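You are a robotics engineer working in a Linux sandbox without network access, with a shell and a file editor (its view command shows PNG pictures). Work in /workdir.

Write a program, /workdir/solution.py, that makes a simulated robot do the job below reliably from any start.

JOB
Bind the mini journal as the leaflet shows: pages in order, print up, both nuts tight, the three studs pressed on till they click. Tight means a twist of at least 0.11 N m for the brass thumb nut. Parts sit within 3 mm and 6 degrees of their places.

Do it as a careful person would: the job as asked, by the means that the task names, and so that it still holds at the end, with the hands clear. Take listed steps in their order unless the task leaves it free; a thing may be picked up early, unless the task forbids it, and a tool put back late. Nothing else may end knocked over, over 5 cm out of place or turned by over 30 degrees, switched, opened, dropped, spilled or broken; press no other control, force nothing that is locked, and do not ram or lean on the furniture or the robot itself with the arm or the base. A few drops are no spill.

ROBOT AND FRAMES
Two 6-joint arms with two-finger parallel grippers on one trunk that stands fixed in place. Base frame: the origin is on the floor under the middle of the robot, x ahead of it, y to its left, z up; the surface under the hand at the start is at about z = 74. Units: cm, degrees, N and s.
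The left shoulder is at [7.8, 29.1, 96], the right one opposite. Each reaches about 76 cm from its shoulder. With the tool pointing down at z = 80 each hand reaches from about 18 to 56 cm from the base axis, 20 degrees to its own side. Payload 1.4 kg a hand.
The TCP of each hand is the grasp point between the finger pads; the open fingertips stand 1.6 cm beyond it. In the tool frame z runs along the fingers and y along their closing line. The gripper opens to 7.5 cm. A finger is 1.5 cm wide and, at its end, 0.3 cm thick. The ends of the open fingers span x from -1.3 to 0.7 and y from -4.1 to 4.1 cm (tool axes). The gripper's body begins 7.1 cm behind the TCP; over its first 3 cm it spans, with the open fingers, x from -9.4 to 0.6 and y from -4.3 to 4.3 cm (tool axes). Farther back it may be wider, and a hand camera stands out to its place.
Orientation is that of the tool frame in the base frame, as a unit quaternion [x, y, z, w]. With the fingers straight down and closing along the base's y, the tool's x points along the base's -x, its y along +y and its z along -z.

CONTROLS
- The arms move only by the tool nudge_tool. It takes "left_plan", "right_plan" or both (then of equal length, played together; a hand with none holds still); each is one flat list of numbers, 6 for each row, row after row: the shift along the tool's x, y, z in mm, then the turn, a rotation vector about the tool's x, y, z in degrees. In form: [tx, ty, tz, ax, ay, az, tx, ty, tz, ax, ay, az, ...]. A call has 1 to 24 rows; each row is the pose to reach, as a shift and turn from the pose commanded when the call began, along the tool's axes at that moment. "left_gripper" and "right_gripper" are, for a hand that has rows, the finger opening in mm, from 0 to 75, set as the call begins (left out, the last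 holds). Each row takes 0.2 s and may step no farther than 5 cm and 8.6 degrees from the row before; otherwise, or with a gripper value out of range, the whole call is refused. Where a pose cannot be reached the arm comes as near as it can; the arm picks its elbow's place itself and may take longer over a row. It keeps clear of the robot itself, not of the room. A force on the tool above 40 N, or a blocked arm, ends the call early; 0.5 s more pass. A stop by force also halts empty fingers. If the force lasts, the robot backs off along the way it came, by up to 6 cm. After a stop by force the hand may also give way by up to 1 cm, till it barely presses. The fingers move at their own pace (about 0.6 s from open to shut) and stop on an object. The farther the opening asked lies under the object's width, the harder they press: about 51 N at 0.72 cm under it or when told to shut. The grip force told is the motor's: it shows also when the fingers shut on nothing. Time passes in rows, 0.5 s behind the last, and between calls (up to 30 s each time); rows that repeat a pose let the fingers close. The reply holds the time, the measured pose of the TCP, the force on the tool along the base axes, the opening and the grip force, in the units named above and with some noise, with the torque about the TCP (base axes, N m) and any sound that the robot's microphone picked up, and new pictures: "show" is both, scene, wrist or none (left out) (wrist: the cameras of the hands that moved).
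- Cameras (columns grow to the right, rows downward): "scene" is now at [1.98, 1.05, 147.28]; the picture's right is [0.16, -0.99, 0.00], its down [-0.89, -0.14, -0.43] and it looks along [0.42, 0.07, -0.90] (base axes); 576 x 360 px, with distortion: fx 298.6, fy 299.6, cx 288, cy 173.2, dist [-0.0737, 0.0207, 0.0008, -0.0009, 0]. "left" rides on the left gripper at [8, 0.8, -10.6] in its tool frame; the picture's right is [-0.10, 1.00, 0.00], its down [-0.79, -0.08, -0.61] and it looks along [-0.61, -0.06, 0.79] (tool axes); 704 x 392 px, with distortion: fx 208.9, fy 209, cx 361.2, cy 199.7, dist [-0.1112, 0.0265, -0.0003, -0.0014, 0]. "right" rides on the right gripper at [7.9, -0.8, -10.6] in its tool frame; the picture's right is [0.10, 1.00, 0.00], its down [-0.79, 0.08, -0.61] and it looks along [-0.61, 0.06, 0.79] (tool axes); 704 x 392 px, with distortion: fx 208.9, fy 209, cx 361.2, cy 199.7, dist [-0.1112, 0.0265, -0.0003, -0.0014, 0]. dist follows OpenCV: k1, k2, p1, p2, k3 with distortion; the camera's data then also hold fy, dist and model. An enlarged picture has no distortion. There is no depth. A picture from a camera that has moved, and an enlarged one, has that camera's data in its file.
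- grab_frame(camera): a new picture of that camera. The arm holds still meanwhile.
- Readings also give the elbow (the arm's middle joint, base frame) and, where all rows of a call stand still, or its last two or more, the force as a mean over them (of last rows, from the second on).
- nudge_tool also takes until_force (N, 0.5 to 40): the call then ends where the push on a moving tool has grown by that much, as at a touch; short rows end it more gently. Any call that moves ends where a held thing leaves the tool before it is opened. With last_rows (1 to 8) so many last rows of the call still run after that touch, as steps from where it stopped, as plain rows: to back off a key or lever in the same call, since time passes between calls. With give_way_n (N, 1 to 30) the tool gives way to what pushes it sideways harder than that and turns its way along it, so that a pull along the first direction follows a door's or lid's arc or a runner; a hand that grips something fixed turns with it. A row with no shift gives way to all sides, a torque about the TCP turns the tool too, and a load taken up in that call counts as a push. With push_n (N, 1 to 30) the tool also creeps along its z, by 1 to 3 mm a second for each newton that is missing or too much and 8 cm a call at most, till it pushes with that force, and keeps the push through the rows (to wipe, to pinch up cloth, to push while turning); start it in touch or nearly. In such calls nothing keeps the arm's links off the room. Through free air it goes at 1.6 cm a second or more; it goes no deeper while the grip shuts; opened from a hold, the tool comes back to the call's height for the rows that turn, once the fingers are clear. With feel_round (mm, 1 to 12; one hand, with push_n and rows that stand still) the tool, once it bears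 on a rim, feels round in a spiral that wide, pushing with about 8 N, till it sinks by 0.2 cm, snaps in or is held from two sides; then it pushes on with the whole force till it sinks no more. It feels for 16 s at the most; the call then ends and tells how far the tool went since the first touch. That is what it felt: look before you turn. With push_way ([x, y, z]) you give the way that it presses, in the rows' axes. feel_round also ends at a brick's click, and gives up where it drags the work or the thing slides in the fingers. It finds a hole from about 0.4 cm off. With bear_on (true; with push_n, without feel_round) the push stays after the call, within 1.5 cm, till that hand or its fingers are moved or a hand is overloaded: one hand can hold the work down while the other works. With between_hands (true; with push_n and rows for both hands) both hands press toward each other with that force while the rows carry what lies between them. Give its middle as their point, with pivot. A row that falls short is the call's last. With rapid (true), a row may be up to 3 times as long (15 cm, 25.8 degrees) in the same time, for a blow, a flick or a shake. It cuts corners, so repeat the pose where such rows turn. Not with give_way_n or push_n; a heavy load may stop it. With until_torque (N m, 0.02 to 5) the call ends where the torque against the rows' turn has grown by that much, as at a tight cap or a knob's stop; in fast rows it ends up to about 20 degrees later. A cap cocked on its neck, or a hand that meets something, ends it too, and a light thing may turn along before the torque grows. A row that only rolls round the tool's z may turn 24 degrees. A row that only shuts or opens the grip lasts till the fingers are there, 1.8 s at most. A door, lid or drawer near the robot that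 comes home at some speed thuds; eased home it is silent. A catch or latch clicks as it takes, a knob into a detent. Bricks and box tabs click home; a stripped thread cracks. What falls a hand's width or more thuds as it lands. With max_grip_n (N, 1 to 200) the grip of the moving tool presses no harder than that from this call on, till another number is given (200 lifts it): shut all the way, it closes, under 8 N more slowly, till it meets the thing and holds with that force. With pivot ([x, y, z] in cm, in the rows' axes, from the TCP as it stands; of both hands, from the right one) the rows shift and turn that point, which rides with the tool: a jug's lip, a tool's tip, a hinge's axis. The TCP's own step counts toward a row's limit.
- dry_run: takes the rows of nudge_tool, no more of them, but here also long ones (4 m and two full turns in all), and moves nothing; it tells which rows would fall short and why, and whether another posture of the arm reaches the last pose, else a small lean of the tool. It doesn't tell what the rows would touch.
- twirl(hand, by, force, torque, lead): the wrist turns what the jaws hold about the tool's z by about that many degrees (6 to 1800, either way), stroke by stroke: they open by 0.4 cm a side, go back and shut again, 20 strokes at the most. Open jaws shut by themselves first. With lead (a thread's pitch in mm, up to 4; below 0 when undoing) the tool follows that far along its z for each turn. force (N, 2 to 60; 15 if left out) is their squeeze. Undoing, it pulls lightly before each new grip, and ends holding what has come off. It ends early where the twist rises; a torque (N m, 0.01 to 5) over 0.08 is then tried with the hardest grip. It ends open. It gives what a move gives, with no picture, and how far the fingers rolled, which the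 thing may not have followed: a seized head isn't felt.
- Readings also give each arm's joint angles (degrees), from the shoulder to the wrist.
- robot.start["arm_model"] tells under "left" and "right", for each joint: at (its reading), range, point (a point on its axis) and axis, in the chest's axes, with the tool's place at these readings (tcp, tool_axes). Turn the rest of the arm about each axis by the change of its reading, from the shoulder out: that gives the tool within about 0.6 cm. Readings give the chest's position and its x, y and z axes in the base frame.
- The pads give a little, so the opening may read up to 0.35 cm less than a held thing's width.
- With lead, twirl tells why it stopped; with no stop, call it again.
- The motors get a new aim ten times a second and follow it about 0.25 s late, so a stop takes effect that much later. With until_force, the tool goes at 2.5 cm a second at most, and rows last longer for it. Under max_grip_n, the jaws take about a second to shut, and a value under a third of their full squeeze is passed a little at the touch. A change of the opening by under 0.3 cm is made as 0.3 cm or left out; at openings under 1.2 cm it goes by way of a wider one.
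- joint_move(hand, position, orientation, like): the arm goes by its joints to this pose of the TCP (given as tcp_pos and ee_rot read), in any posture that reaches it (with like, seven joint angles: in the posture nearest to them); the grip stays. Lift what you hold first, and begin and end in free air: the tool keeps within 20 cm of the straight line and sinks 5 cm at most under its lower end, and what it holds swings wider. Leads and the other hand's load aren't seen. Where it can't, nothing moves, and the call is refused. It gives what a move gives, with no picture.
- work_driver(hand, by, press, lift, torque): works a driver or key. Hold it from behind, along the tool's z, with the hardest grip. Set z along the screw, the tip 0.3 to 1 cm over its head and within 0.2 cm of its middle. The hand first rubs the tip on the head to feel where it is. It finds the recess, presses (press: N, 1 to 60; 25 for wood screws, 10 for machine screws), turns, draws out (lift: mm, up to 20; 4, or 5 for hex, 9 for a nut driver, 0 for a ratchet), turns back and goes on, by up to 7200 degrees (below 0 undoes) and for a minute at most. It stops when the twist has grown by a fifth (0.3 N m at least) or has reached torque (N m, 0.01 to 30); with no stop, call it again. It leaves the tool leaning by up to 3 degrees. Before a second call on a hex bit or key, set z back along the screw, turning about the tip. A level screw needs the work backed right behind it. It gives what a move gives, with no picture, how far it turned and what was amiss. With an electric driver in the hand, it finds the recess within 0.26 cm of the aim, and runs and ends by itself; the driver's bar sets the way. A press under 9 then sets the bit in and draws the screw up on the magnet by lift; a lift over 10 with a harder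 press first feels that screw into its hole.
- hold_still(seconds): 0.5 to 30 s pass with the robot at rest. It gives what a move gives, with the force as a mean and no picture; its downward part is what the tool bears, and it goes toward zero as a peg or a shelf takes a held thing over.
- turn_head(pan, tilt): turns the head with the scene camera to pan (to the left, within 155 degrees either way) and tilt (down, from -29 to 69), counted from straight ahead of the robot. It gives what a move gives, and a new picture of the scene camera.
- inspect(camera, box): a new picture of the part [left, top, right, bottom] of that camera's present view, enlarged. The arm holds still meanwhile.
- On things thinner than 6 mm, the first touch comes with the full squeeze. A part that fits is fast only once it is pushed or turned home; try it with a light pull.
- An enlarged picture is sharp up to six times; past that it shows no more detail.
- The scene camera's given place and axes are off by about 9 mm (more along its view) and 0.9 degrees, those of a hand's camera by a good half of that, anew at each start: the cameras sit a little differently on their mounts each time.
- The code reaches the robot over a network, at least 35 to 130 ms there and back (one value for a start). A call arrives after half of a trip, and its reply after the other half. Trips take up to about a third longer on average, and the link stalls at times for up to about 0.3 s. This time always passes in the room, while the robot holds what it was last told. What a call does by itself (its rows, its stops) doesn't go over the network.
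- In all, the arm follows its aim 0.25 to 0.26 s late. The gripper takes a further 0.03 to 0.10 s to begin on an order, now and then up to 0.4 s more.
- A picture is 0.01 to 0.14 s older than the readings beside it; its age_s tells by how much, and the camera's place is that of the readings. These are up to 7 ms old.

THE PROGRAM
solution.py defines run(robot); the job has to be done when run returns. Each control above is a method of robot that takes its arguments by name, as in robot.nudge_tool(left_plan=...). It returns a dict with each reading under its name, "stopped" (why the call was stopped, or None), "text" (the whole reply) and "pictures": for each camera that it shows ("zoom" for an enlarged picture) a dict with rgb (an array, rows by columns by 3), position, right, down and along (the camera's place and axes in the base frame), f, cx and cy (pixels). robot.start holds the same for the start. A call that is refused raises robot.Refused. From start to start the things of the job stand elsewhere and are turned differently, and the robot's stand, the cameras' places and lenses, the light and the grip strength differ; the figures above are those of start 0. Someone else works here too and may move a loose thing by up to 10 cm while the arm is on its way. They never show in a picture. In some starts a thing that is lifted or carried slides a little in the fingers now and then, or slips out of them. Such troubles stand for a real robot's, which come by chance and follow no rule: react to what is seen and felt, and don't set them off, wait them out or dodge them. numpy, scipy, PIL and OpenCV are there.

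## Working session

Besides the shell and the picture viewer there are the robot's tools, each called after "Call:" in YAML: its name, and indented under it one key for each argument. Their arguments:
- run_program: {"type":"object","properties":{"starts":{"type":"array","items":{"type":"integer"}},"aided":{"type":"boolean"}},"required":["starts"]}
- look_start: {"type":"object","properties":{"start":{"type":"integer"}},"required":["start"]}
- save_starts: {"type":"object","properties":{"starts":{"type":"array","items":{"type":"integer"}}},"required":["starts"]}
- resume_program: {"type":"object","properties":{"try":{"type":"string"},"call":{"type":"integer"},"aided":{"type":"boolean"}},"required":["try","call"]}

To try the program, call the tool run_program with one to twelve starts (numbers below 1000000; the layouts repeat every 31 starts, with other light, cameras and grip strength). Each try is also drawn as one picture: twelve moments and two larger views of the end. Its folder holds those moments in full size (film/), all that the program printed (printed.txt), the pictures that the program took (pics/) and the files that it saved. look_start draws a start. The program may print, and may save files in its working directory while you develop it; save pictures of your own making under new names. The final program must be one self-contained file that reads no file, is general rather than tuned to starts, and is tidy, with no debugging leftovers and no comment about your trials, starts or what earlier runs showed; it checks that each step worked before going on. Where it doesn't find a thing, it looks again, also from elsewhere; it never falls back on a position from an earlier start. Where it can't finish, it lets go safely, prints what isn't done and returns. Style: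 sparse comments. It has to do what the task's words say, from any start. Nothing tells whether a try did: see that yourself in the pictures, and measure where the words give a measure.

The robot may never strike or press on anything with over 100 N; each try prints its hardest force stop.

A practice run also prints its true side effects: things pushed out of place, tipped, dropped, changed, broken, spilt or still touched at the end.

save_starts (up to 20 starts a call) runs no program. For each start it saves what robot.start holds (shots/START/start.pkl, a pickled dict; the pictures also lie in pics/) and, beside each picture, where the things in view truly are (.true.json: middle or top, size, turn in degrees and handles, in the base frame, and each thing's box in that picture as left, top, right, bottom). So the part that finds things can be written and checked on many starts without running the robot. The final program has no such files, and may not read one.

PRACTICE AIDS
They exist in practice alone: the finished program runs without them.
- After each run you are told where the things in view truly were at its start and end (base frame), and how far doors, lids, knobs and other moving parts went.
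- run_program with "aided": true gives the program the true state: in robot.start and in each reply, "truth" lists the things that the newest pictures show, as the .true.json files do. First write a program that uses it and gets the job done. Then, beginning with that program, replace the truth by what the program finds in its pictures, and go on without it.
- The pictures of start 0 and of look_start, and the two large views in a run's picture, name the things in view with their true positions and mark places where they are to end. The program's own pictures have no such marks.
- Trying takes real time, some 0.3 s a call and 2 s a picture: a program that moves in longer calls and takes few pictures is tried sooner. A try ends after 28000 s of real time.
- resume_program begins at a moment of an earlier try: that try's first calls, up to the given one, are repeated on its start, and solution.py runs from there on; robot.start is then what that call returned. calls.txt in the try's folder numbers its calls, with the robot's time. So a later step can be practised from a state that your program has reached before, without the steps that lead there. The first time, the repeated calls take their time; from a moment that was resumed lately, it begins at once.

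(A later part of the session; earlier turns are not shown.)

```bash
cd /workdir; ls; cat build.sh
```

```text
__pycache__
build.sh
cams.pkl
dbg.py
e1.py
grid.py
kin.py
layouts.pkl
lib0.py
mont.py
pics
runs
shots
solution.py
src
start0
t1.py
t2.py
t3.py
t4.py
t5.py
t6.py
t7.py
t8.py
tab.py
tab2.py
tab3.py
tl.py
vis0.py
#!/bin/bash
cd /workdir; if [ -n "$1" ]; then cat src/[a-y]_*.py $1 dbg.py > solution.py; else cat src/[a-z]_*.py > solution.py; fi; python3 -m py_compile solution.py
```

```bash
cd /workdir; cat src/a_base.py src/b_view.py
```

```text
"""Binds the mini journal.

Lengths are in cm. The world frame is the cutting mat's: its origin lies under the middle of the
jig, x runs along the spine, y toward the spine. The mat's grid tells each camera where it is.
"""
import itertools

import cv2
import numpy as np
from scipy.optimize import least_squares, linear_sum_assignment
from scipy.spatial.transform import Rotation

TABLE_Z, MAT_Z, RAIL_Z, BOARD_Z, POST_Z = 74.0, 74.9, 75.7, 78.15, 81.1
MAT_HALF = np.array([15.0, 38.5])
GRID = 2.0
POST_X, POST_Y = 3.6, 1.9
TIP = 1.6
DOWN = np.diag([-1.0, 1.0, -1.0])
UP = np.array([0.0, 0.0, 1.0])


class Trouble(Exception):
    pass


def turn(vector):
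    return Rotation.from_rotvec(np.radians(vector)).as_matrix()


def angles(matrix):
    return np.degrees(Rotation.from_matrix(matrix).as_rotvec())


def frame(position, rotation=np.eye(3)):
    T = np.eye(4)
    T[:3, :3], T[:3, 3] = rotation, position
    return T


def tool(position, lean=0.0, yaw=0.0):
    """Fingers down, leaning away from the camera's side by lean."""
    return frame(position, turn([0, 0, yaw]) @ turn([0, -lean, 0]) @ DOWN)


def moved(T, step):
    """Shifts a pose by step[:3] and turns it about its own origin by step[3:], in outer axes."""
    return frame(T[:3, 3] + step[:3], turn(step[3:]) @ T[:3, :3])


def raised(T, by):
    return frame(T[:3, 3] + by * UP, T[:3, :3])


def gap(A, B):
    """The step that takes B to A."""
    return np.r_[A[:3, 3] - B[:3, 3], angles(A[:3, :3] @ B[:3, :3].T)]


def carry(T, points):
    return np.asarray(points, float) @ T[:3, :3].T + T[:3, 3]


def unit(v):
    return v / np.maximum(np.linalg.norm(v, axis=-1, keepdims=True), 1e-9)


inv = np.linalg.inv
norm = np.linalg.norm


class View:
    """A picture with its lens and its pose: told is as the robot gives it, T in the world."""

    def __init__(self, picture):
        self.rgb = picture["rgb"].astype(np.float32)
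        self.f = np.array([picture["f"], picture.get("fy", picture["f"])])
        self.c = np.array([picture["cx"], picture["cy"]]) - 0.5
        self.dist = np.array(picture.get("dist", np.zeros(5)), float)
        axes = np.array([picture["right"], picture["down"], picture["along"]]).T
        self.told = frame(picture["position"], Rotation.from_matrix(axes).as_matrix())
        self.T = self.told
        self.size = np.array(self.rgb.shape[1::-1])
        self.grey = None

    def bend(self, xy):
        k1, k2, p1, p2 = self.dist[:4]
        x, y = xy[..., 0], xy[..., 1]
        r = x * x + y * y
        g = 1 + k1 * r + k2 * r * r
        return np.stack([x * g + 2 * p1 * x * y + p2 * (r + 2 * x * x),
                         y * g + p1 * (r + 2 * y * y) + 2 * p2 * x * y], -1)

    def project(self, points, T=None):
        T = self.T if T is None else T
        local = (np.asarray(points, float) - T[:3, 3]) @ T[:3, :3]
        xy = np.clip(local[..., :2] / np.maximum(local[..., 2:], 1e-2), -20, 20)
        return (self.bend(xy) if self.dist.any() else xy) * self.f + self.c

    def ray(self, pixels, T=None):
        T = self.T if T is None else T
        xy = bent = (np.asarray(pixels, float) - self.c) / self.f
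        for _ in range(25 if self.dist.any() else 0):
            xy = xy + 0.8 * (bent - self.bend(xy))
        return np.concatenate([xy, np.ones_like(xy[..., :1])], -1) @ T[:3, :3].T

    def on_level(self, pixels, z, T=None):
        T = self.T if T is None else T
        d = self.ray(pixels, T)
        return T[:3, 3] + d * (z - T[2, 3]) / np.minimum(d[..., 2:], -1e-3)

    def inside(self, pixels, margin=3):
        return ((pixels > margin) & (pixels < self.size - 1 - margin)).all(-1)

    def sample(self, pixels, image=None):
        image = self.rgb if image is None else image
        uv = np.clip(pixels, -9, 9999).astype(np.float32).reshape(len(pixels), -1, 2)
        out = cv2.remap(image, uv[..., 0], uv[..., 1], cv2.INTER_LINEAR)
        return out.reshape(pixels.shape[:-1] + image.shape[2:])

    def plan(self, z, xs, ys):
        """The level z seen from above: rows along xs, columns along ys."""
        X, Y = np.meshgrid(xs, ys, indexing="ij")
        return self.sample(self.project(np.stack([X, Y, np.full_like(X, z)], -1)))


def grid_pieces():
    middles = [(x, y, MAT_Z, 0) for x in range(-14, 15, 2) for y in range(-35, 36, 2)]
    middles += [(x, y, MAT_Z, 1) for y in range(-36, 37, 2) for x in range(-13, 14, 2)]
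    middles = np.array(middles)
    return middles[:, :3], middles[:, 3].astype(int)


GRID_MIDDLES, GRID_AXES = grid_pieces()


def grid_marks(view, span):
    """Finds pieces of grid line within span of where they are expected.

    Gives their pixels, the world axis across each, their contrast and pixels per cm across them.
    """
    uv = view.project(GRID_MIDDLES)
    across, along = np.eye(3)[GRID_AXES], np.eye(3)[1 - GRID_AXES]
    way = unit(view.project(GRID_MIDDLES + 0.1 * along) - uv)
    side = 10 * (view.project(GRID_MIDDLES + 0.1 * across) - uv)
    scale = np.abs(way[:, 0] * side[:, 1] - way[:, 1] * side[:, 0])
    depth = unit(GRID_MIDDLES - view.T[:3, 3]) @ view.T[:3, 2]
    keep = view.inside(uv) & (depth > 0.5) & (scale > 4.5)
    if keep.sum() < 8:
        raise Trouble("the mat is out of view")
    middles, axes, across, along, scale = (a[keep] for a in (GRID_MIDDLES, GRID_AXES, across, along, scale))
    blur = np.maximum(0.9 / scale, 0.035)
    count = 61 if span > 0.6 else 31
    t = np.linspace(-1, 1, count) * (span + 2.5 * blur)[:, None]
    s = np.linspace(-0.85, 0.85, 18)
    patch = view.sample(view.project(middles[:, None, None] + t[:, :, None, None] * across[:, None, None]
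                                     + s[None, None, :, None] * along[:, None, None]))
    light = np.log(patch.mean(-1) + 3)
    tint = np.log(patch.mean(2) + 3)
    tint -= tint.mean(-1, keepdims=True)
    level = light.mean((1, 2))
    plain = (np.ptp(cv2.blur(light.reshape(-1, 18), (3, 1)).reshape(light.shape), axis=(1, 2)) < 0.65) & (level > 3)
    u = (t[:, :, None] - t[:, None, :]) / blur[:, None, None]
    bell = np.exp(-u * u / 2)
    bell /= bell.sum(2, keepdims=True)
    hat = bell * ((bell * u * u).sum(2, keepdims=True) - u * u)
    ridge = (hat * light.mean(2)[:, None, :]).sum(2)
    ridge[np.abs(t) > span] = -1
    rows, i = np.arange(len(t)), np.clip(ridge.argmax(1), 1, count - 2)
    before, peak, after = ridge[rows, i - 1], ridge[rows, i], ridge[rows, i + 1]
    good = plain & (before > -1) & (after > -1) & (peak > 0.006)
    if good.sum() < 8:
        raise Trouble("the mat's grid doesn't show")
    good &= np.abs(tint - np.median(tint[good].mean(1), 0)).max((1, 2)) < 0.08
    good &= np.abs(level - np.median(level[good])) < 0.5
    view.grey = np.median(patch[good].mean((1, 2)), 0)
    offset = t[rows, i] + 0.5 * (before - after) / np.minimum(before - 2 * peak + after, -1e-9) * (t[:, 1] - t[:, 0])
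    pixels = view.project(middles + offset[:, None] * across)
    return pixels[good], axes[good], peak[good], scale[good]


def grid_misses(view, marks, T):
    spot = view.on_level(marks[0], MAT_Z, T)[np.arange(len(marks[1])), marks[1]]
    return spot - GRID * np.round(spot / GRID), spot


def grid_fit(view, marks, T, prior, sigma, noise, use=None):
    _, axes, contrast, scale = marks
    miss, spot = grid_misses(view, marks, T)
    use = np.ones(len(axes), bool) if use is None else use
    lines, rays, rows = (spot - miss)[use], view.ray(marks[0][use], np.eye(4)), np.arange(use.sum())
    weight = (np.sqrt(np.minimum(contrast / 0.04, 1)) / np.maximum(noise, np.maximum(0.3 / scale, 0.009)))[use]

    def errors(step):
        C = moved(T, step)
        d = rays @ C[:3, :3].T
        e = weight * ((C[:3, 3] + d * (MAT_Z - C[2, 3]) / np.minimum(d[:, 2:], -1e-3))[rows, axes[use]] - lines)
        return np.r_[np.sign(e) * np.sqrt(np.log1p(e * e)), gap(C, prior) / sigma]

    return moved(T, least_squares(errors, np.zeros(6), method="lm", max_nfev=150, diff_step=None).x)


def grid_lock(view, marks, seed, sigma):
    """Locks onto the grid in a patch about seed and grows the patch."""
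    spots = view.on_level(marks[0], MAT_Z)
    reach = norm(spots - seed, axis=1)
    miss, _ = grid_misses(view, marks, view.T)
    shift = np.zeros(6)
    for axis in (0, 1):
        weight = np.minimum(marks[2], 0.04) * np.exp(-(reach / 4) ** 2) * (marks[1] == axis)
        shift[axis] = -np.angle((weight * np.exp(2j * np.pi * miss / GRID)).sum()) * GRID / (2 * np.pi)
    T = start = moved(view.T, shift)
    for radius in (4.5, 7, 10, 15, 25, 99):
        T = grid_fit(view, marks, T, start, sigma, 0.1, reach < radius)
    return T, (np.abs(grid_misses(view, marks, T)[0]) < 0.15).sum()


def bold_line_shift(view, marks, expected, doubt):
    """Every fifth line is bolder: the whole squares by which the lock is off."""
    miss, spot = grid_misses(view, marks, view.T)
    good = np.abs(miss) < 0.06 + 0.6 / marks[3]
    bold = np.log(marks[2]) + 0.5 * np.log(1 + (0.9 / marks[3] / 0.04) ** 2)
    off = (expected - view.on_level(view.size / 2, MAT_Z))[:2]
    shift = np.zeros(6)
    for axis in (0, 1):
        use = good & (marks[1] == axis)
        if use.sum() < 5:
            continue
        index = np.round(spot[use] / GRID).astype(int)
        excess = np.clip(bold[use] - np.percentile(bold[use], 40), -0.2, 0.9) - 0.4
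        shift[axis] = GRID * max(range(-3, 4), key=lambda k: 3 * excess[(index + k) % 5 == 0].sum()
                                 - 0.5 * ((k * GRID - off[axis]) / doubt) ** 2)
    return shift


def locate(view, doubt=0.5, tilt=2.0):
    """Sets view.T from the mat's grid; it is off by about doubt (cm) and tilt (degrees) before."""
    sigma = np.r_[[2 * doubt + 0.5] * 3, [tilt] * 3]
    expected = view.on_level(view.size / 2, MAT_Z)
    marks = grid_marks(view, 1.0)
    spots = view.on_level(marks[0], MAT_Z)
    near = np.exp(-(norm(spots[:, None] - spots[None], axis=2) / 4) ** 2) * np.minimum(marks[2], 0.04)
    rich = np.minimum(near @ (marks[1] == 0), near @ (marks[1] == 1))
    best, most = view.T, 0
    for _ in range(4):
        seed = spots[rich.argmax()]
        rich[norm(spots - seed, axis=1) < 5] = 0
        T, count = grid_lock(view, marks, seed, sigma)
        if count > most:
            best, most = T, count
        if most > 0.8 * len(spots):
            break
    view.T = best
    marks = grid_marks(view, 0.3)
    view.T = grid_fit(view, marks, view.T, best, sigma, 0.03)
    view.T = moved(view.T, bold_line_shift(view, marks, expected, doubt))
    marks = grid_marks(view, 0.16)
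    view.T = grid_fit(view, marks, view.T, view.T, sigma, 0.0)
    good = np.abs(grid_misses(view, marks, view.T)[0]) < 0.02 + 0.4 / marks[3]
    view.support = min((good & (marks[1] == axis)).sum() for axis in (0, 1))
    if view.support < 6 or good.mean() < 0.6:
        raise Trouble("the mat's grid doesn't fit the picture")
    return view
```

```bash
cd /workdir; cat src/c_hand.py; cat dbg.py; cat e1.py; cat tl.py; cat mont.py
```

```text
JOINTS = [0, 1, 3, 4, 5, 6]
JOINT_SCATTER = np.array([0.09, 0.22, 0.22, 0.3, 0.2, 0.2])
JOINT_SETS = [np.array(s, bool) for s in itertools.product((0, 1), repeat=6) if any(s)]
ERROR_SIZES = np.array([2.0] * 6 + [1.0] * 3 + [0.5] * 3 + [0.6] * 3 + [1.0] * 3)


class Hand:
    """One arm. It learns its joints' friction from the readings and its true pose from the pictures."""

    def __init__(self, robot, side):
        self.robot, self.side, self.reply = robot, side, robot.start
        model = robot.start["arm_model"][side]
        chest = frame(robot.start["chest position"], np.array(robot.start["chest axes"]).T)
        self.zero = np.array(model["at"])[JOINTS]
        self.limits = np.array(model["range"])[JOINTS].T
        self.points = carry(chest, np.array(model["point"])[JOINTS])
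        self.axes = unit(np.array(model["axis"])[JOINTS] @ chest[:3, :3].T)
        self.home = frame(carry(chest, model["tcp"]),
                          Rotation.from_matrix(chest[:3, :3] @ np.array(model["tool_axes"]).T).as_matrix())
        self.lens = View(robot.start["pictures"][side])
        self.told_mount = inv(self.home) @ self.lens.told
        self.mount = self.told_mount.copy()
        self.world = np.eye(4)
        self.lag = np.array([[-0.22, -1.0, -0.45, -0.45, -0.4, -0.4], [0.25, 0.8, 0.35, 0.35, 0.45, 0.5]])
        self.normal, self.evidence = np.diag(ERROR_SIZES ** -2), np.zeros(len(ERROR_SIZES))
        self.error, self.rest = np.zeros(len(ERROR_SIZES)), np.zeros(6)
        self.seen_at = self.learnt_at = None
        self.hear(robot.start)
        self.aim, self.synced = self.told, False

    def hear(self, reply):
        self.reply = reply
        self.q = np.array(reply[self.side + "_joint angles"])[JOINTS]
        self.told = frame(reply[self.side + "_tcp_pos"], self.chain(self.q)[0][:3, :3])
        self.width = reply[self.side + "_grip_width"]
        return reply

    def chain(self, q):
        """The tool's pose, its Jacobian (cm and degrees per degree) and the joints' places."""
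        R, t, axes, points = np.eye(3), np.zeros(3), [], []
        turns = Rotation.from_rotvec(self.axes * np.radians(q - self.zero)[:, None]).as_matrix()
        for axis, point, Q in zip(self.axes, self.points, turns):
            axes.append(R @ axis)
            points.append(R @ point + t)
            t, R = R @ (point - Q @ point) + t, R @ Q
        T, axes, points = frame(t, R) @ self.home, np.array(axes), np.array(points)
        return T, np.vstack([np.radians(np.cross(axes, T[:3, 3] - points)).T, axes.T]), points

    def error_terms(self, q):
        T, J, points = self.chain(q)
        out = unit((T[:3, 3] - points[0]) * [1, 1, 0])
        sag = J[:, 1:4] * ((T[:3, 3] - points[1:4]) @ out) / 40
        swing = np.vstack([np.radians(np.cross(np.eye(3), T[:3, 3] - points[1])).T, np.eye(3)])
        return T, J, np.hstack([J, np.eye(6)[:, :3], swing, np.vstack([np.zeros((3, 3)), T[:3, :3]]), sag])

    def true_at(self, q, told=None):
        """The true pose in the world at these joint readings, and the Jacobian in the world's axes."""
        T, J, terms = self.error_terms(q)
        error = terms @ self.error
        if self.seen_at is not None:
            error = error + self.rest * np.exp(-(norm(T[:3, 3] - self.seen_at[:3, 3]) / 20) ** 2)
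        return self.world @ moved(T if told is None else told, error), np.kron(np.eye(2), self.world[:3, :3]) @ J

    @property
    def pose(self):
        return self.true_at(self.q, self.told)[0]

    @property
    def shoulder(self):
        return carry(self.world, self.points[0])

    def bearing(self, point):
        d = np.asarray(point)[:2] - self.shoulder[:2]
        return np.degrees(np.arctan2(d[1], d[0]))

    def solve(self, goal, q=None, margin=1.0, bend=8.0):
        """Joint readings for a true pose, or None where they'd come near a limit or a straight elbow."""
        low, high = self.limits[0] + margin, self.limits[1] - margin
        low[2] = bend
        if q is None:
            d = carry(inv(self.world), goal[:3, 3]) - self.points[0]
            q = np.array([np.degrees(np.arctan2(d[1], d[0])) * self.axes[0, 2], 50, 60, 60, 90, 0])
        weight = np.array([1, 1, 1, 0.35, 0.35, 0.35])
        for _ in range(40):
            T, J = self.true_at(q)
            miss, J = weight * gap(goal, T), weight[:, None] * J
            if norm(miss) < 0.004:
                return q
            step = np.linalg.solve(J.T @ J + 2e-5 * np.eye(6), J.T @ miss)
            q, before = np.clip(q + step * min(1, 25 / np.abs(step).max()), low, high), q
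            if np.abs(q - before).max() < 1e-3:
                break
        return None

    def reaches(self, *goals, bend=22.0):
        return all(self.solve(goal, margin=4, bend=bend) is not None for goal in goals)

    def send(self, aims, opening=None, **options):
        if opening is not None:
            options[self.side + "_gripper"] = float(np.clip(10 * opening, 0, 75))
        for first in range(0, len(aims), 24):
            steps = [inv(self.aim) @ T for T in aims[first:first + 24]]
            plan = [float(v) for S in steps for v in (*10 * S[:3, 3], *angles(S[:3, :3]))]
            reply = self.hear(self.robot.nudge_tool(**{self.side + "_plan": plan}, **options))
            self.aim = self.aim @ steps[-1]
            if reply["stopped"] or "out of reach" in reply["text"] or "push_n" in options:
                self.aim, self.synced = self.told, False
                break
        return reply

    def follow(self, path, extra=0.0, **options):
        """Leads the joints along path, each ahead of it by its friction's dead band."""
        aims, start = [], self.q
        way, since = np.zeros(6), start
        for q in path:
            going = np.abs(q - since) > 0.04
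            way, since = np.where(going, np.sign(q - since), way), np.where(going, q, since)
            lead = q + self.lag.mean(0) + way * np.ptp(self.lag, axis=0) / 2 + extra
            aims.append(self.chain(lead)[0])
        self.send(aims, **options)
        return lead, way

    def go(self, *goals, pace=3.0, **options):
        """Moves through the goals in straight lines, at most pace cm a row."""
        path, q, at, rough = [], self.q, self.true_at(self.q)[0], self.q
        for goal in goals:
            step = gap(goal, at)
            count = int(np.ceil(max(norm(step[:3]) / pace, norm(step[3:]) / 6, 1e-6)))
            shares = np.arange(1, count + 1) / count
            if goal is goals[-1]:
                shares = np.r_[shares[:-1], 1 - 0.35 / count, 1]
            for share in shares:
                rough, q = q, self.solve(moved(at, share * step), q, bend=4.0)
                if q is None:
                    raise Trouble(f"the {self.side} hand can't get there")
                path.append(q)
            at = goal
        lead, way = self.follow(path, **options)
        if self.reply["stopped"]:
            raise Trouble(f"the {self.side} hand was stopped: {self.reply['stopped']}")
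        for j in np.nonzero((np.abs(q - rough) > 0.15) & self.synced)[0]:
            side = int(way[j] > 0)
            self.lag[side, j] += 0.2 * np.clip(lead[j] - self.q[j] - self.lag[side, j], -0.6, 0.6)

    def settle(self, goal, measure, tries=12):
        """Corrects, with as few joints as will do, till measure @ (what is left of the way) is under 1."""
        push = np.zeros(6)
        for _ in range(tries):
            T, J = self.true_at(self.q, self.told)
            miss, J = measure @ gap(goal, T), measure @ J
            if norm(miss) < 1:
                return True
            best, least = None, np.inf
            for use in JOINT_SETS:
                step = np.zeros(6)
                step[use] = np.linalg.solve(J[:, use].T @ J[:, use] + 0.02 * np.eye(use.sum()), J[:, use].T @ miss)
                cost = norm(miss - J @ step) ** 2 + 0.5 * norm(J[:, use] * JOINT_SCATTER[use]) ** 2
                if cost < least:
                    best, least = step, cost
            before = self.q
            push = np.where(np.sign(push) == np.sign(best), push, 0)
            self.follow([before + best], extra=push)
            push = np.where(np.abs(self.q - before) < 0.3 * np.abs(best), push + 0.12 * np.sign(best), 0)
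        return False

    def sync(self, goal=None):
        """A joint move in free air, after which the commanded pose is known again."""
        goal = self.told if goal is None else goal
        self.hear(self.robot.joint_move(hand=self.side, position=goal[:3, 3].tolist(),
                                        orientation=Rotation.from_matrix(goal[:3, :3]).as_quat().tolist()))
        self.aim, self.synced = goal, True

    def grip(self, opening, force=None, rows=1):
        options = {} if force is None else {"max_grip_n": force}
        self.send([self.aim] * rows, opening=opening, **options)
        return self.width

    def picture(self, points=None, width=380):
        """An enlarged picture, at least width pixels of the camera's view wide, around points of the tool frame."""
        uv = self.lens.project([[2.0, 0, TIP]] if points is None else points, self.mount)
        uv = np.clip(uv, 0, self.lens.size)
        shape = self.lens.size / self.lens.size[0]
        half = shape * min(max(width, 1.15 * (np.ptp(uv, axis=0) / shape).max()), 520) / 2
        middle = np.clip((uv.min(0) + uv.max(0)) / 2, half, self.lens.size - half)
        box = [int(round(v)) for v in (*(middle - half), *(middle + half))]
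        view = View(self.robot.inspect(camera=self.side, box=box)["pictures"]["zoom"])
        self.told = view.told @ inv(self.told_mount)
        view.T = self.pose @ self.mount
        return view

    def look(self, points=None, width=380):
        """A picture whose pose, and with it the hand's, is taken from the mat's grid."""
        view = self.picture(points, width)
        away = 99 if self.seen_at is None else norm(gap(self.told, self.seen_at) * [1, 1, 1, 0.3, 0.3, 0.3])
        locate(view, *((0.3, 1.0) if away < 6 else (0.6, 2.0) if away < 99 else (1.6, 4.0)))
        error = gap(inv(self.world) @ view.T @ inv(self.mount), self.told)
        terms = self.error_terms(self.q)[2]
        if self.learnt_at is None or norm(gap(self.told, self.learnt_at) * [1, 1, 1, 0.3, 0.3, 0.3]) > 3:
            weighted = terms.T / np.array([0.12] * 3 + [0.17] * 3) ** 2
            self.normal, self.evidence = self.normal + weighted @ terms, self.evidence + weighted @ error
            self.error, self.learnt_at = np.linalg.solve(self.normal, self.evidence), self.told
        self.rest, self.seen_at = error - terms @ self.error, self.told
        return view

    def fingertips(self, views):
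        """Finds the camera's true place on the gripper from the open fingertips, dark in all the views."""
        view, half = views[0], self.width / 2 + 0.1
        light = cv2.GaussianBlur(np.max([v.rgb.max(2) for v in views], 0), (0, 0), 1.2)
        rays = []
        for sign in (-1, 1):
            tip, root = view.project([[0.6, sign * half, TIP], [-0.3, sign * (half + 0.2), -1.5]], self.told_mount)
            way = unit(root - tip)
            s, t = np.arange(-110.0, 130), np.arange(-90.0, 91)
            pixels = tip + s[:, None, None] * way + t[None, :, None] * np.array([way[1], -way[0]])
            patch = np.where(view.inside(pixels, 0), view.sample(pixels, light), np.nan)
            dark, bright = np.nanpercentile(patch[-40:], 25), np.nanpercentile(patch[:90], 50)
            mask = (patch < dark + 0.5 * min(bright - dark, dark + 30)).astype(np.uint8)
            mask = cv2.morphologyEx(mask, cv2.MORPH_OPEN, np.ones((3, 3), np.uint8))
            labels = cv2.connectedComponents(mask)[1]
            rows, columns = np.nonzero(labels == np.bincount(labels.ravel(), minlength=2)[1:].argmax() + 1)
            if bright < 1.4 * dark or len(rows) < 1500 or (rows < rows.min() + 12).sum() > 330:
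                raise Trouble("a fingertip doesn't show")
            apex = pixels[rows.min(), 0] + columns[rows < rows.min() + 4].mean() * np.array([way[1], -way[0]])
            rays.append(view.ray(apex, self.told_mount))
        both = np.c_[-rays[0], rays[1]]
        depth = np.linalg.lstsq(both, [0, 2 * half, 0], rcond=None)[0]
        place = np.array([0.6, 0, TIP]) - (rays[0] * depth[0] + rays[1] * depth[1]) / 2
        if norm(both @ depth - [0, 2 * half, 0]) > 0.25 or norm(place - self.told_mount[:3, 3]) > 2.2:
            raise Trouble("the fingertips don't fit the camera")
        self.mount = frame(place, self.told_mount[:3, :3])


import pickle, sys, traceback


class Spy:
    def __init__(self, robot):
        self.robot, self.start, self.Refused = robot, robot.start, robot.Refused
        self.log = [("start", {}, robot.start)]
        self.out = open("dbg.txt", "w")
        self.t = 0

    def __getattr__(self, name):
        def call(**k):
            r = getattr(self.robot, name)(**k)
            self.t = r.get("time_s", self.t)
            self.log.append((name, k, {a: ({c: {x: y for x, y in p.items() if x != "rgb"} for c, p in b.items()} if a == "pictures" else b) for a, b in r.items()}))
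            return r
        return call

    def say(self, *a):
        with np.printoptions(precision=2, suppress=True, linewidth=200):
            print(f"[{len(self.log) - 1} {self.t}]", *[round(float(x), 2) if isinstance(x, (float, np.floating)) else x for x in a], file=self.out, flush=True)

    def truth(self, name):
        for _, _, r in self.log[::-1]:
            t = r.get("truth")
            t = t["things"] if isinstance(t, dict) else t or []
            t = [x for x in t if name in x["name"]]
            if t:
                return [(x["centre"], x["yaw"], x["tilt"]) for x in t]


def run(robot):
    global say
    spy = Spy(robot)
    say = spy.say
    try:
        main(spy)
    except Exception:
        say(traceback.format_exc())
        print("EXC", traceback.format_exc().splitlines()[-1])
    finally:
        pickle.dump(spy.log, open("log.pkl", "wb"))


def main(robot):
    L, R = Hand(robot, "left"), Hand(robot, "right")
    t = [x for x in robot.start["truth"] if x["name"] == "teal page"][0]["centre"]
    o = np.array([t[0] + 7.5, t[1] - 14, 0])
    for h, s in ((L, 1), (R, -1)):
        h.world = frame(-o)
        h.sync(tool([28, 36 * s, 100]))
    for h, s in ((L, 1), (R, -1)):
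        tips = [[0.6, y, TIP] for y in (-4.8, 4.8)]
        views = [h.picture(tips, 100)]
        h.go(tool([-10, 14 * s, 92], 15))
        views.append(h.picture(tips, 100))
        h.fingertips(views)
        say("mount", h.mount[:3, 3] - h.told_mount[:3, 3])
        for goal in (tool([-6, 12 * s, 88]), tool([-2, 18 * s, 84], 20), tool([-7, 8 * s, 86], -15, -40 * s), tool([-7, 8 * s, 86], 0, 40 * s)):
            h.go(goal)
            before = h.pose
            v = h.look()
            say("look", gap(before, goal), gap(h.pose, before), v.support, gap(h.pose, h.world @ h.told))
        h.go(h.world @ tool([28, 36 * s, 100]))
    h = L
    M = np.diag([1 / .1, 1 / .1, 1 / .1, 1, 1, 1])
    h.go(tool([-7.5, 23, 81]))
    h.look()
    for z in (78.5, 77.1, 76.9, 76.7, 76.5, 76.3, 76.1):
        goal = tool([-7.5, 23, z])
        h.go(goal, pace=1)
        h.look()
        say("down", z, gap(h.pose, goal), h.reply["left_contact_force"])
    goal = tool([-7.5, 23, 76.95])
    h.go(goal)
    h.look()
    say(h.settle(goal, M))
    h.look()
    say(gap(h.pose, goal))
    say(h.grip(0, 10), h.reply["text"])
    h.look([[6, 0, 1], [-6, 0, 1]])
    h.go(raised(goal, 7))
    h.look([[6, 0, 1], [-6, 0, 1]])
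    say(robot.truth("red page"))
    goal = tool([0, 0, 83])
    h.go(goal)
    h.look([[6, 0, 1], [-6, 0, 1]])
    M = np.diag([1 / .06, 1 / .06, 1 / .15, 1, 1, 1.5])
    for k in range(3):
        say(h.settle(goal, M))
        h.look([[6, 0, 1], [-6, 0, 1]])
        say(gap(h.pose, goal))
    say(robot.truth("red page"))
    say(h.lag)
import glob,json,pickle,time,sys
from PIL import Image
for f in sorted(glob.glob('/workdir/src/[a-y]_*.py')): exec(compile(open(f).read(),f,'exec'))
np.set_printoptions(linewidth=200,suppress=True,precision=2)
def loadpic(f):
    p=json.load(open(f+'.json')); p['rgb']=np.array(Image.open(f+'.png').convert('RGB')); return p
def rundir(n): return sorted(glob.glob('/workdir/runs/*'))[-1] if n=='last' else glob.glob(f'/workdir/runs/{int(n):03d}_*')[0]
def show(ims,cols=2,name='m'):
    ims=[np.clip(i,0,255).astype(np.uint8) for i in ims]
    h=max(i.shape[0] for i in ims);w=max(i.shape[1] for i in ims)
    W=np.zeros((h*((len(ims)+cols-1)//cols),w*cols,3),np.uint8)
    for k,i in enumerate(ims): W[k//cols*h:k//cols*h+i.shape[0],k%cols*w:k%cols*w+i.shape[1]]=i if i.ndim==3 else i[...,None]
    Image.fromarray(W).save(f'/workdir/pics/{name}.png')
import sys
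from PIL import Image
import glob
def mont(files,out,cols=2,scale=1.0):
    ims=[Image.open(f).convert('RGB') for f in files]
    if scale!=1: ims=[i.resize((int(i.width*scale),int(i.height*scale)),Image.LANCZOS) for i in ims]
    w=max(i.width for i in ims);h=max(i.height for i in ims)
    W=Image.new('RGB',(w*cols,h*((len(ims)+cols-1)//cols)))
    for k,i in enumerate(ims): W.paste(i,((k%cols)*w,(k//cols)*h))
    W.save(out)
if __name__=='__main__':
    d=sys.argv[1]
    if d=='last': d=sorted(glob.glob('runs/*'))[-1]
    else: d=glob.glob(f'runs/{int(d):03d}_*')[0]
    cols=2;scale=1.0;fs=[]
    for a in sys.argv[2:]:
        if a.startswith('c'): cols=int(a[1:])
        elif a.startswith('s'): scale=float(a[1:])
        else: fs+=sorted(glob.glob(f'{d}/pics/{int(a):03d}_*.png'))
    mont(fs,'pics/m.png',cols,scale)
```

```bash
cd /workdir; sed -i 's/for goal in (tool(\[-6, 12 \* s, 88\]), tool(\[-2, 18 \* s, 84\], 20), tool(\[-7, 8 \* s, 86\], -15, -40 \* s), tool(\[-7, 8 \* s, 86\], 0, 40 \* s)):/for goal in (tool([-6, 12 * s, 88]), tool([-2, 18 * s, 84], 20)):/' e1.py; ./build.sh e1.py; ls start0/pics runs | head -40
```

```text
runs:
002_start1
004_start7
005_start7
006_start1
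007_start1
008_start1
009_start1
011_start1
012_start1

start0/pics:
000_left.json
000_left.png
000_right.json
000_right.png
000_scene.json
000_scene.png
```

View /workdir/start0/pics/000_scene.png

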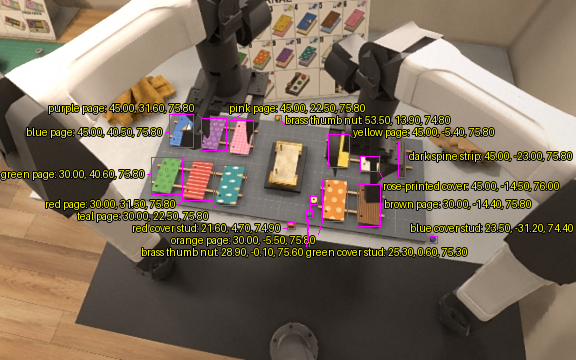

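Call:
run_program:
  starts: [1]
  aided: true

```text
start 1: the program ran to its end; ended at 25 s after 22 calls; force stops 0; side effects: none; picture: runs/013_start1/film.png
truly, at the start (base frame, cm): red page middle [35.0, 31.5, 75.8], turned -90.0 degrees; yellow page middle [50.0, -5.4, 75.8], turned -90.0 degrees; blue page middle [50.0, 40.5, 75.8], turned -90.0 degrees; brown page middle [35.0, -14.5, 75.8], turned -90.0 degrees; pink page middle [50.0, 22.5, 75.8], turned -90.0 degrees; green page middle [35.0, 40.6, 75.8], turned -90.0 degrees; orange page middle [35.0, -5.5, 75.8], turned -90.0 degrees; purple page middle [50.0, 31.6, 75.8], turned -90.0 degrees; teal page middle [35.0, 22.5, 75.8], turned -90.0 degrees; rose-printed cover middle [50.0, -14.5, 76.0], turned -90.0 degrees; dark spine strip middle [50.0, -23.0, 75.8], turned -90.0 degrees; red cover stud middle [31.5, 1.6, 75.3], turned -139.0 degrees; blue cover stud middle [26.6, -17.6, 74.4], turned 2.0 degrees; brass thumb nut middle [48.4, 0.4, 75.6], turned 74.0 degrees; brass thumb nut middle [56.7, 7.8, 75.6], turned 33.0 degrees; journal back board middle [42.5, 8.5, 79.5], turned -90.0 degrees
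truly, at the end (base frame, cm): red page middle [35.0, 31.5, 75.8], turned -90.0 degrees; yellow page middle [50.0, -5.4, 75.8], turned -90.0 degrees; blue page middle [50.0, 40.5, 75.8], turned -90.0 degrees; brown page middle [35.0, -14.5, 75.8], turned -90.0 degrees; pink page middle [50.0, 22.5, 75.8], turned -90.0 degrees; green page middle [35.0, 40.6, 75.8], turned -90.0 degrees; orange page middle [35.0, -5.5, 75.8], turned -90.0 degrees; purple page middle [50.0, 31.6, 75.8], turned -90.0 degrees; teal page middle [35.0, 22.5, 75.8], turned -90.0 degrees; rose-printed cover middle [50.0, -14.5, 76.0], turned -90.0 degrees; dark spine strip middle [50.0, -23.0, 75.8], turned -90.0 degrees; red cover stud middle [31.5, 1.6, 75.3], turned -139.0 degrees; blue cover stud middle [26.6, -17.6, 74.4], turned 2.0 degrees; brass thumb nut middle [48.4, 0.4, 75.6], turned 74.0 degrees; brass thumb nut middle [56.7, 7.8, 75.6], turned 33.0 degrees; journal back board middle [42.5, 8.5, 79.5], turned -90.0 degrees
EXC <run_path>.Trouble: the mat's grid doesn't fit the picture
```

```bash
cd /workdir; cat runs/013_start1/dbg.txt; ls runs/013_start1/pics | grep png | tr '\n' ' '; cat runs/013_start1/calls.txt | cut -c1-150 | tail -12
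```

```text
[5 4.6] mount [ 0.02 -0.07  0.29]
[7 6.1] look [-0.13 -0.07 -0.08 -0.14  0.25 -0.2 ] [ 0.05 -0.08  0.13  0.83 -1.29  1.48] 88 [ 0.05 -0.08  0.11  0.78 -1.24  1.43]
[9 8.2] look [ 0.22 -0.07  0.18 -0.2  -0.28 -0.13] [-0.15 -0.06  0.   -0.25  0.25  0.06] 46 [-0.07 -0.07  0.25  0.25 -0.75  1.72]
[13 13.9] mount [ 0.06 -0.34  0.21]
[15 15.4] look [-0.1   0.05 -0.13 -0.2   0.1   0.1 ] [ 0.05 -0.46  0.02 -0.43  1.83  0.58] 108 [ 0.06 -0.44  0.01 -0.44  1.94  0.61]
[17 17.4] look [ 0.1   0.06  0.04 -0.07 -0.02  0.06] [-0.17 -0.01 -0.06  0.22  0.49  0.34] 54 [-0.19 -0.41 -0.22 -0.5   2.45  1.18]
[22 24.7] Traceback (most recent call last):
  File "solution.py", line 585, in run
    main(spy)
    ~~~~^^^^^
  File "solution.py", line 524, in main
    h.look()
    ~~~~~~^^
  File "solution.py", line 459, in look
    locate(view, *((0.3, 1.0) if away < 6 else (0.6, 2.0) if away < 99 else (1.6, 4.0)))
    ~~~~~~^^^^^^^^^^^^^^^^^^^^^^^^^^^^^^^^^^^^^^^^^^^^^^^^^^^^^^^^^^^^^^^^^^^^^^^^^^^^^^
  File "solution.py", line 261, in locate
    raise Trouble("the mat's grid doesn't fit the picture")
<run_path>.Trouble: the mat's grid doesn't fit the picture

000_left.png 000_right.png 000_scene.png 003_zoom.png 005_zoom.png 008_zoom.png 010_zoom.png 012_zoom.png 015_zoom.png 017_zoom.png 019_zoom.png 023_zoom.png 025_zoom.png 11 10.9 s inspect
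12 13.9 s nudge_tool
13 13.9 s inspect
14 15.4 s nudge_tool
15 15.4 s inspect
16 17.4 s nudge_tool
17 17.4 s inspect
18 20.9 s nudge_tool
19 23.0 s nudge_tool
20 23.1 s inspect
21 24.7 s nudge_tool
22 24.8 s inspect
```

```bash
cd /workdir; python3 mont.py 13 8 10 23 25
```

```text
(no output)
```

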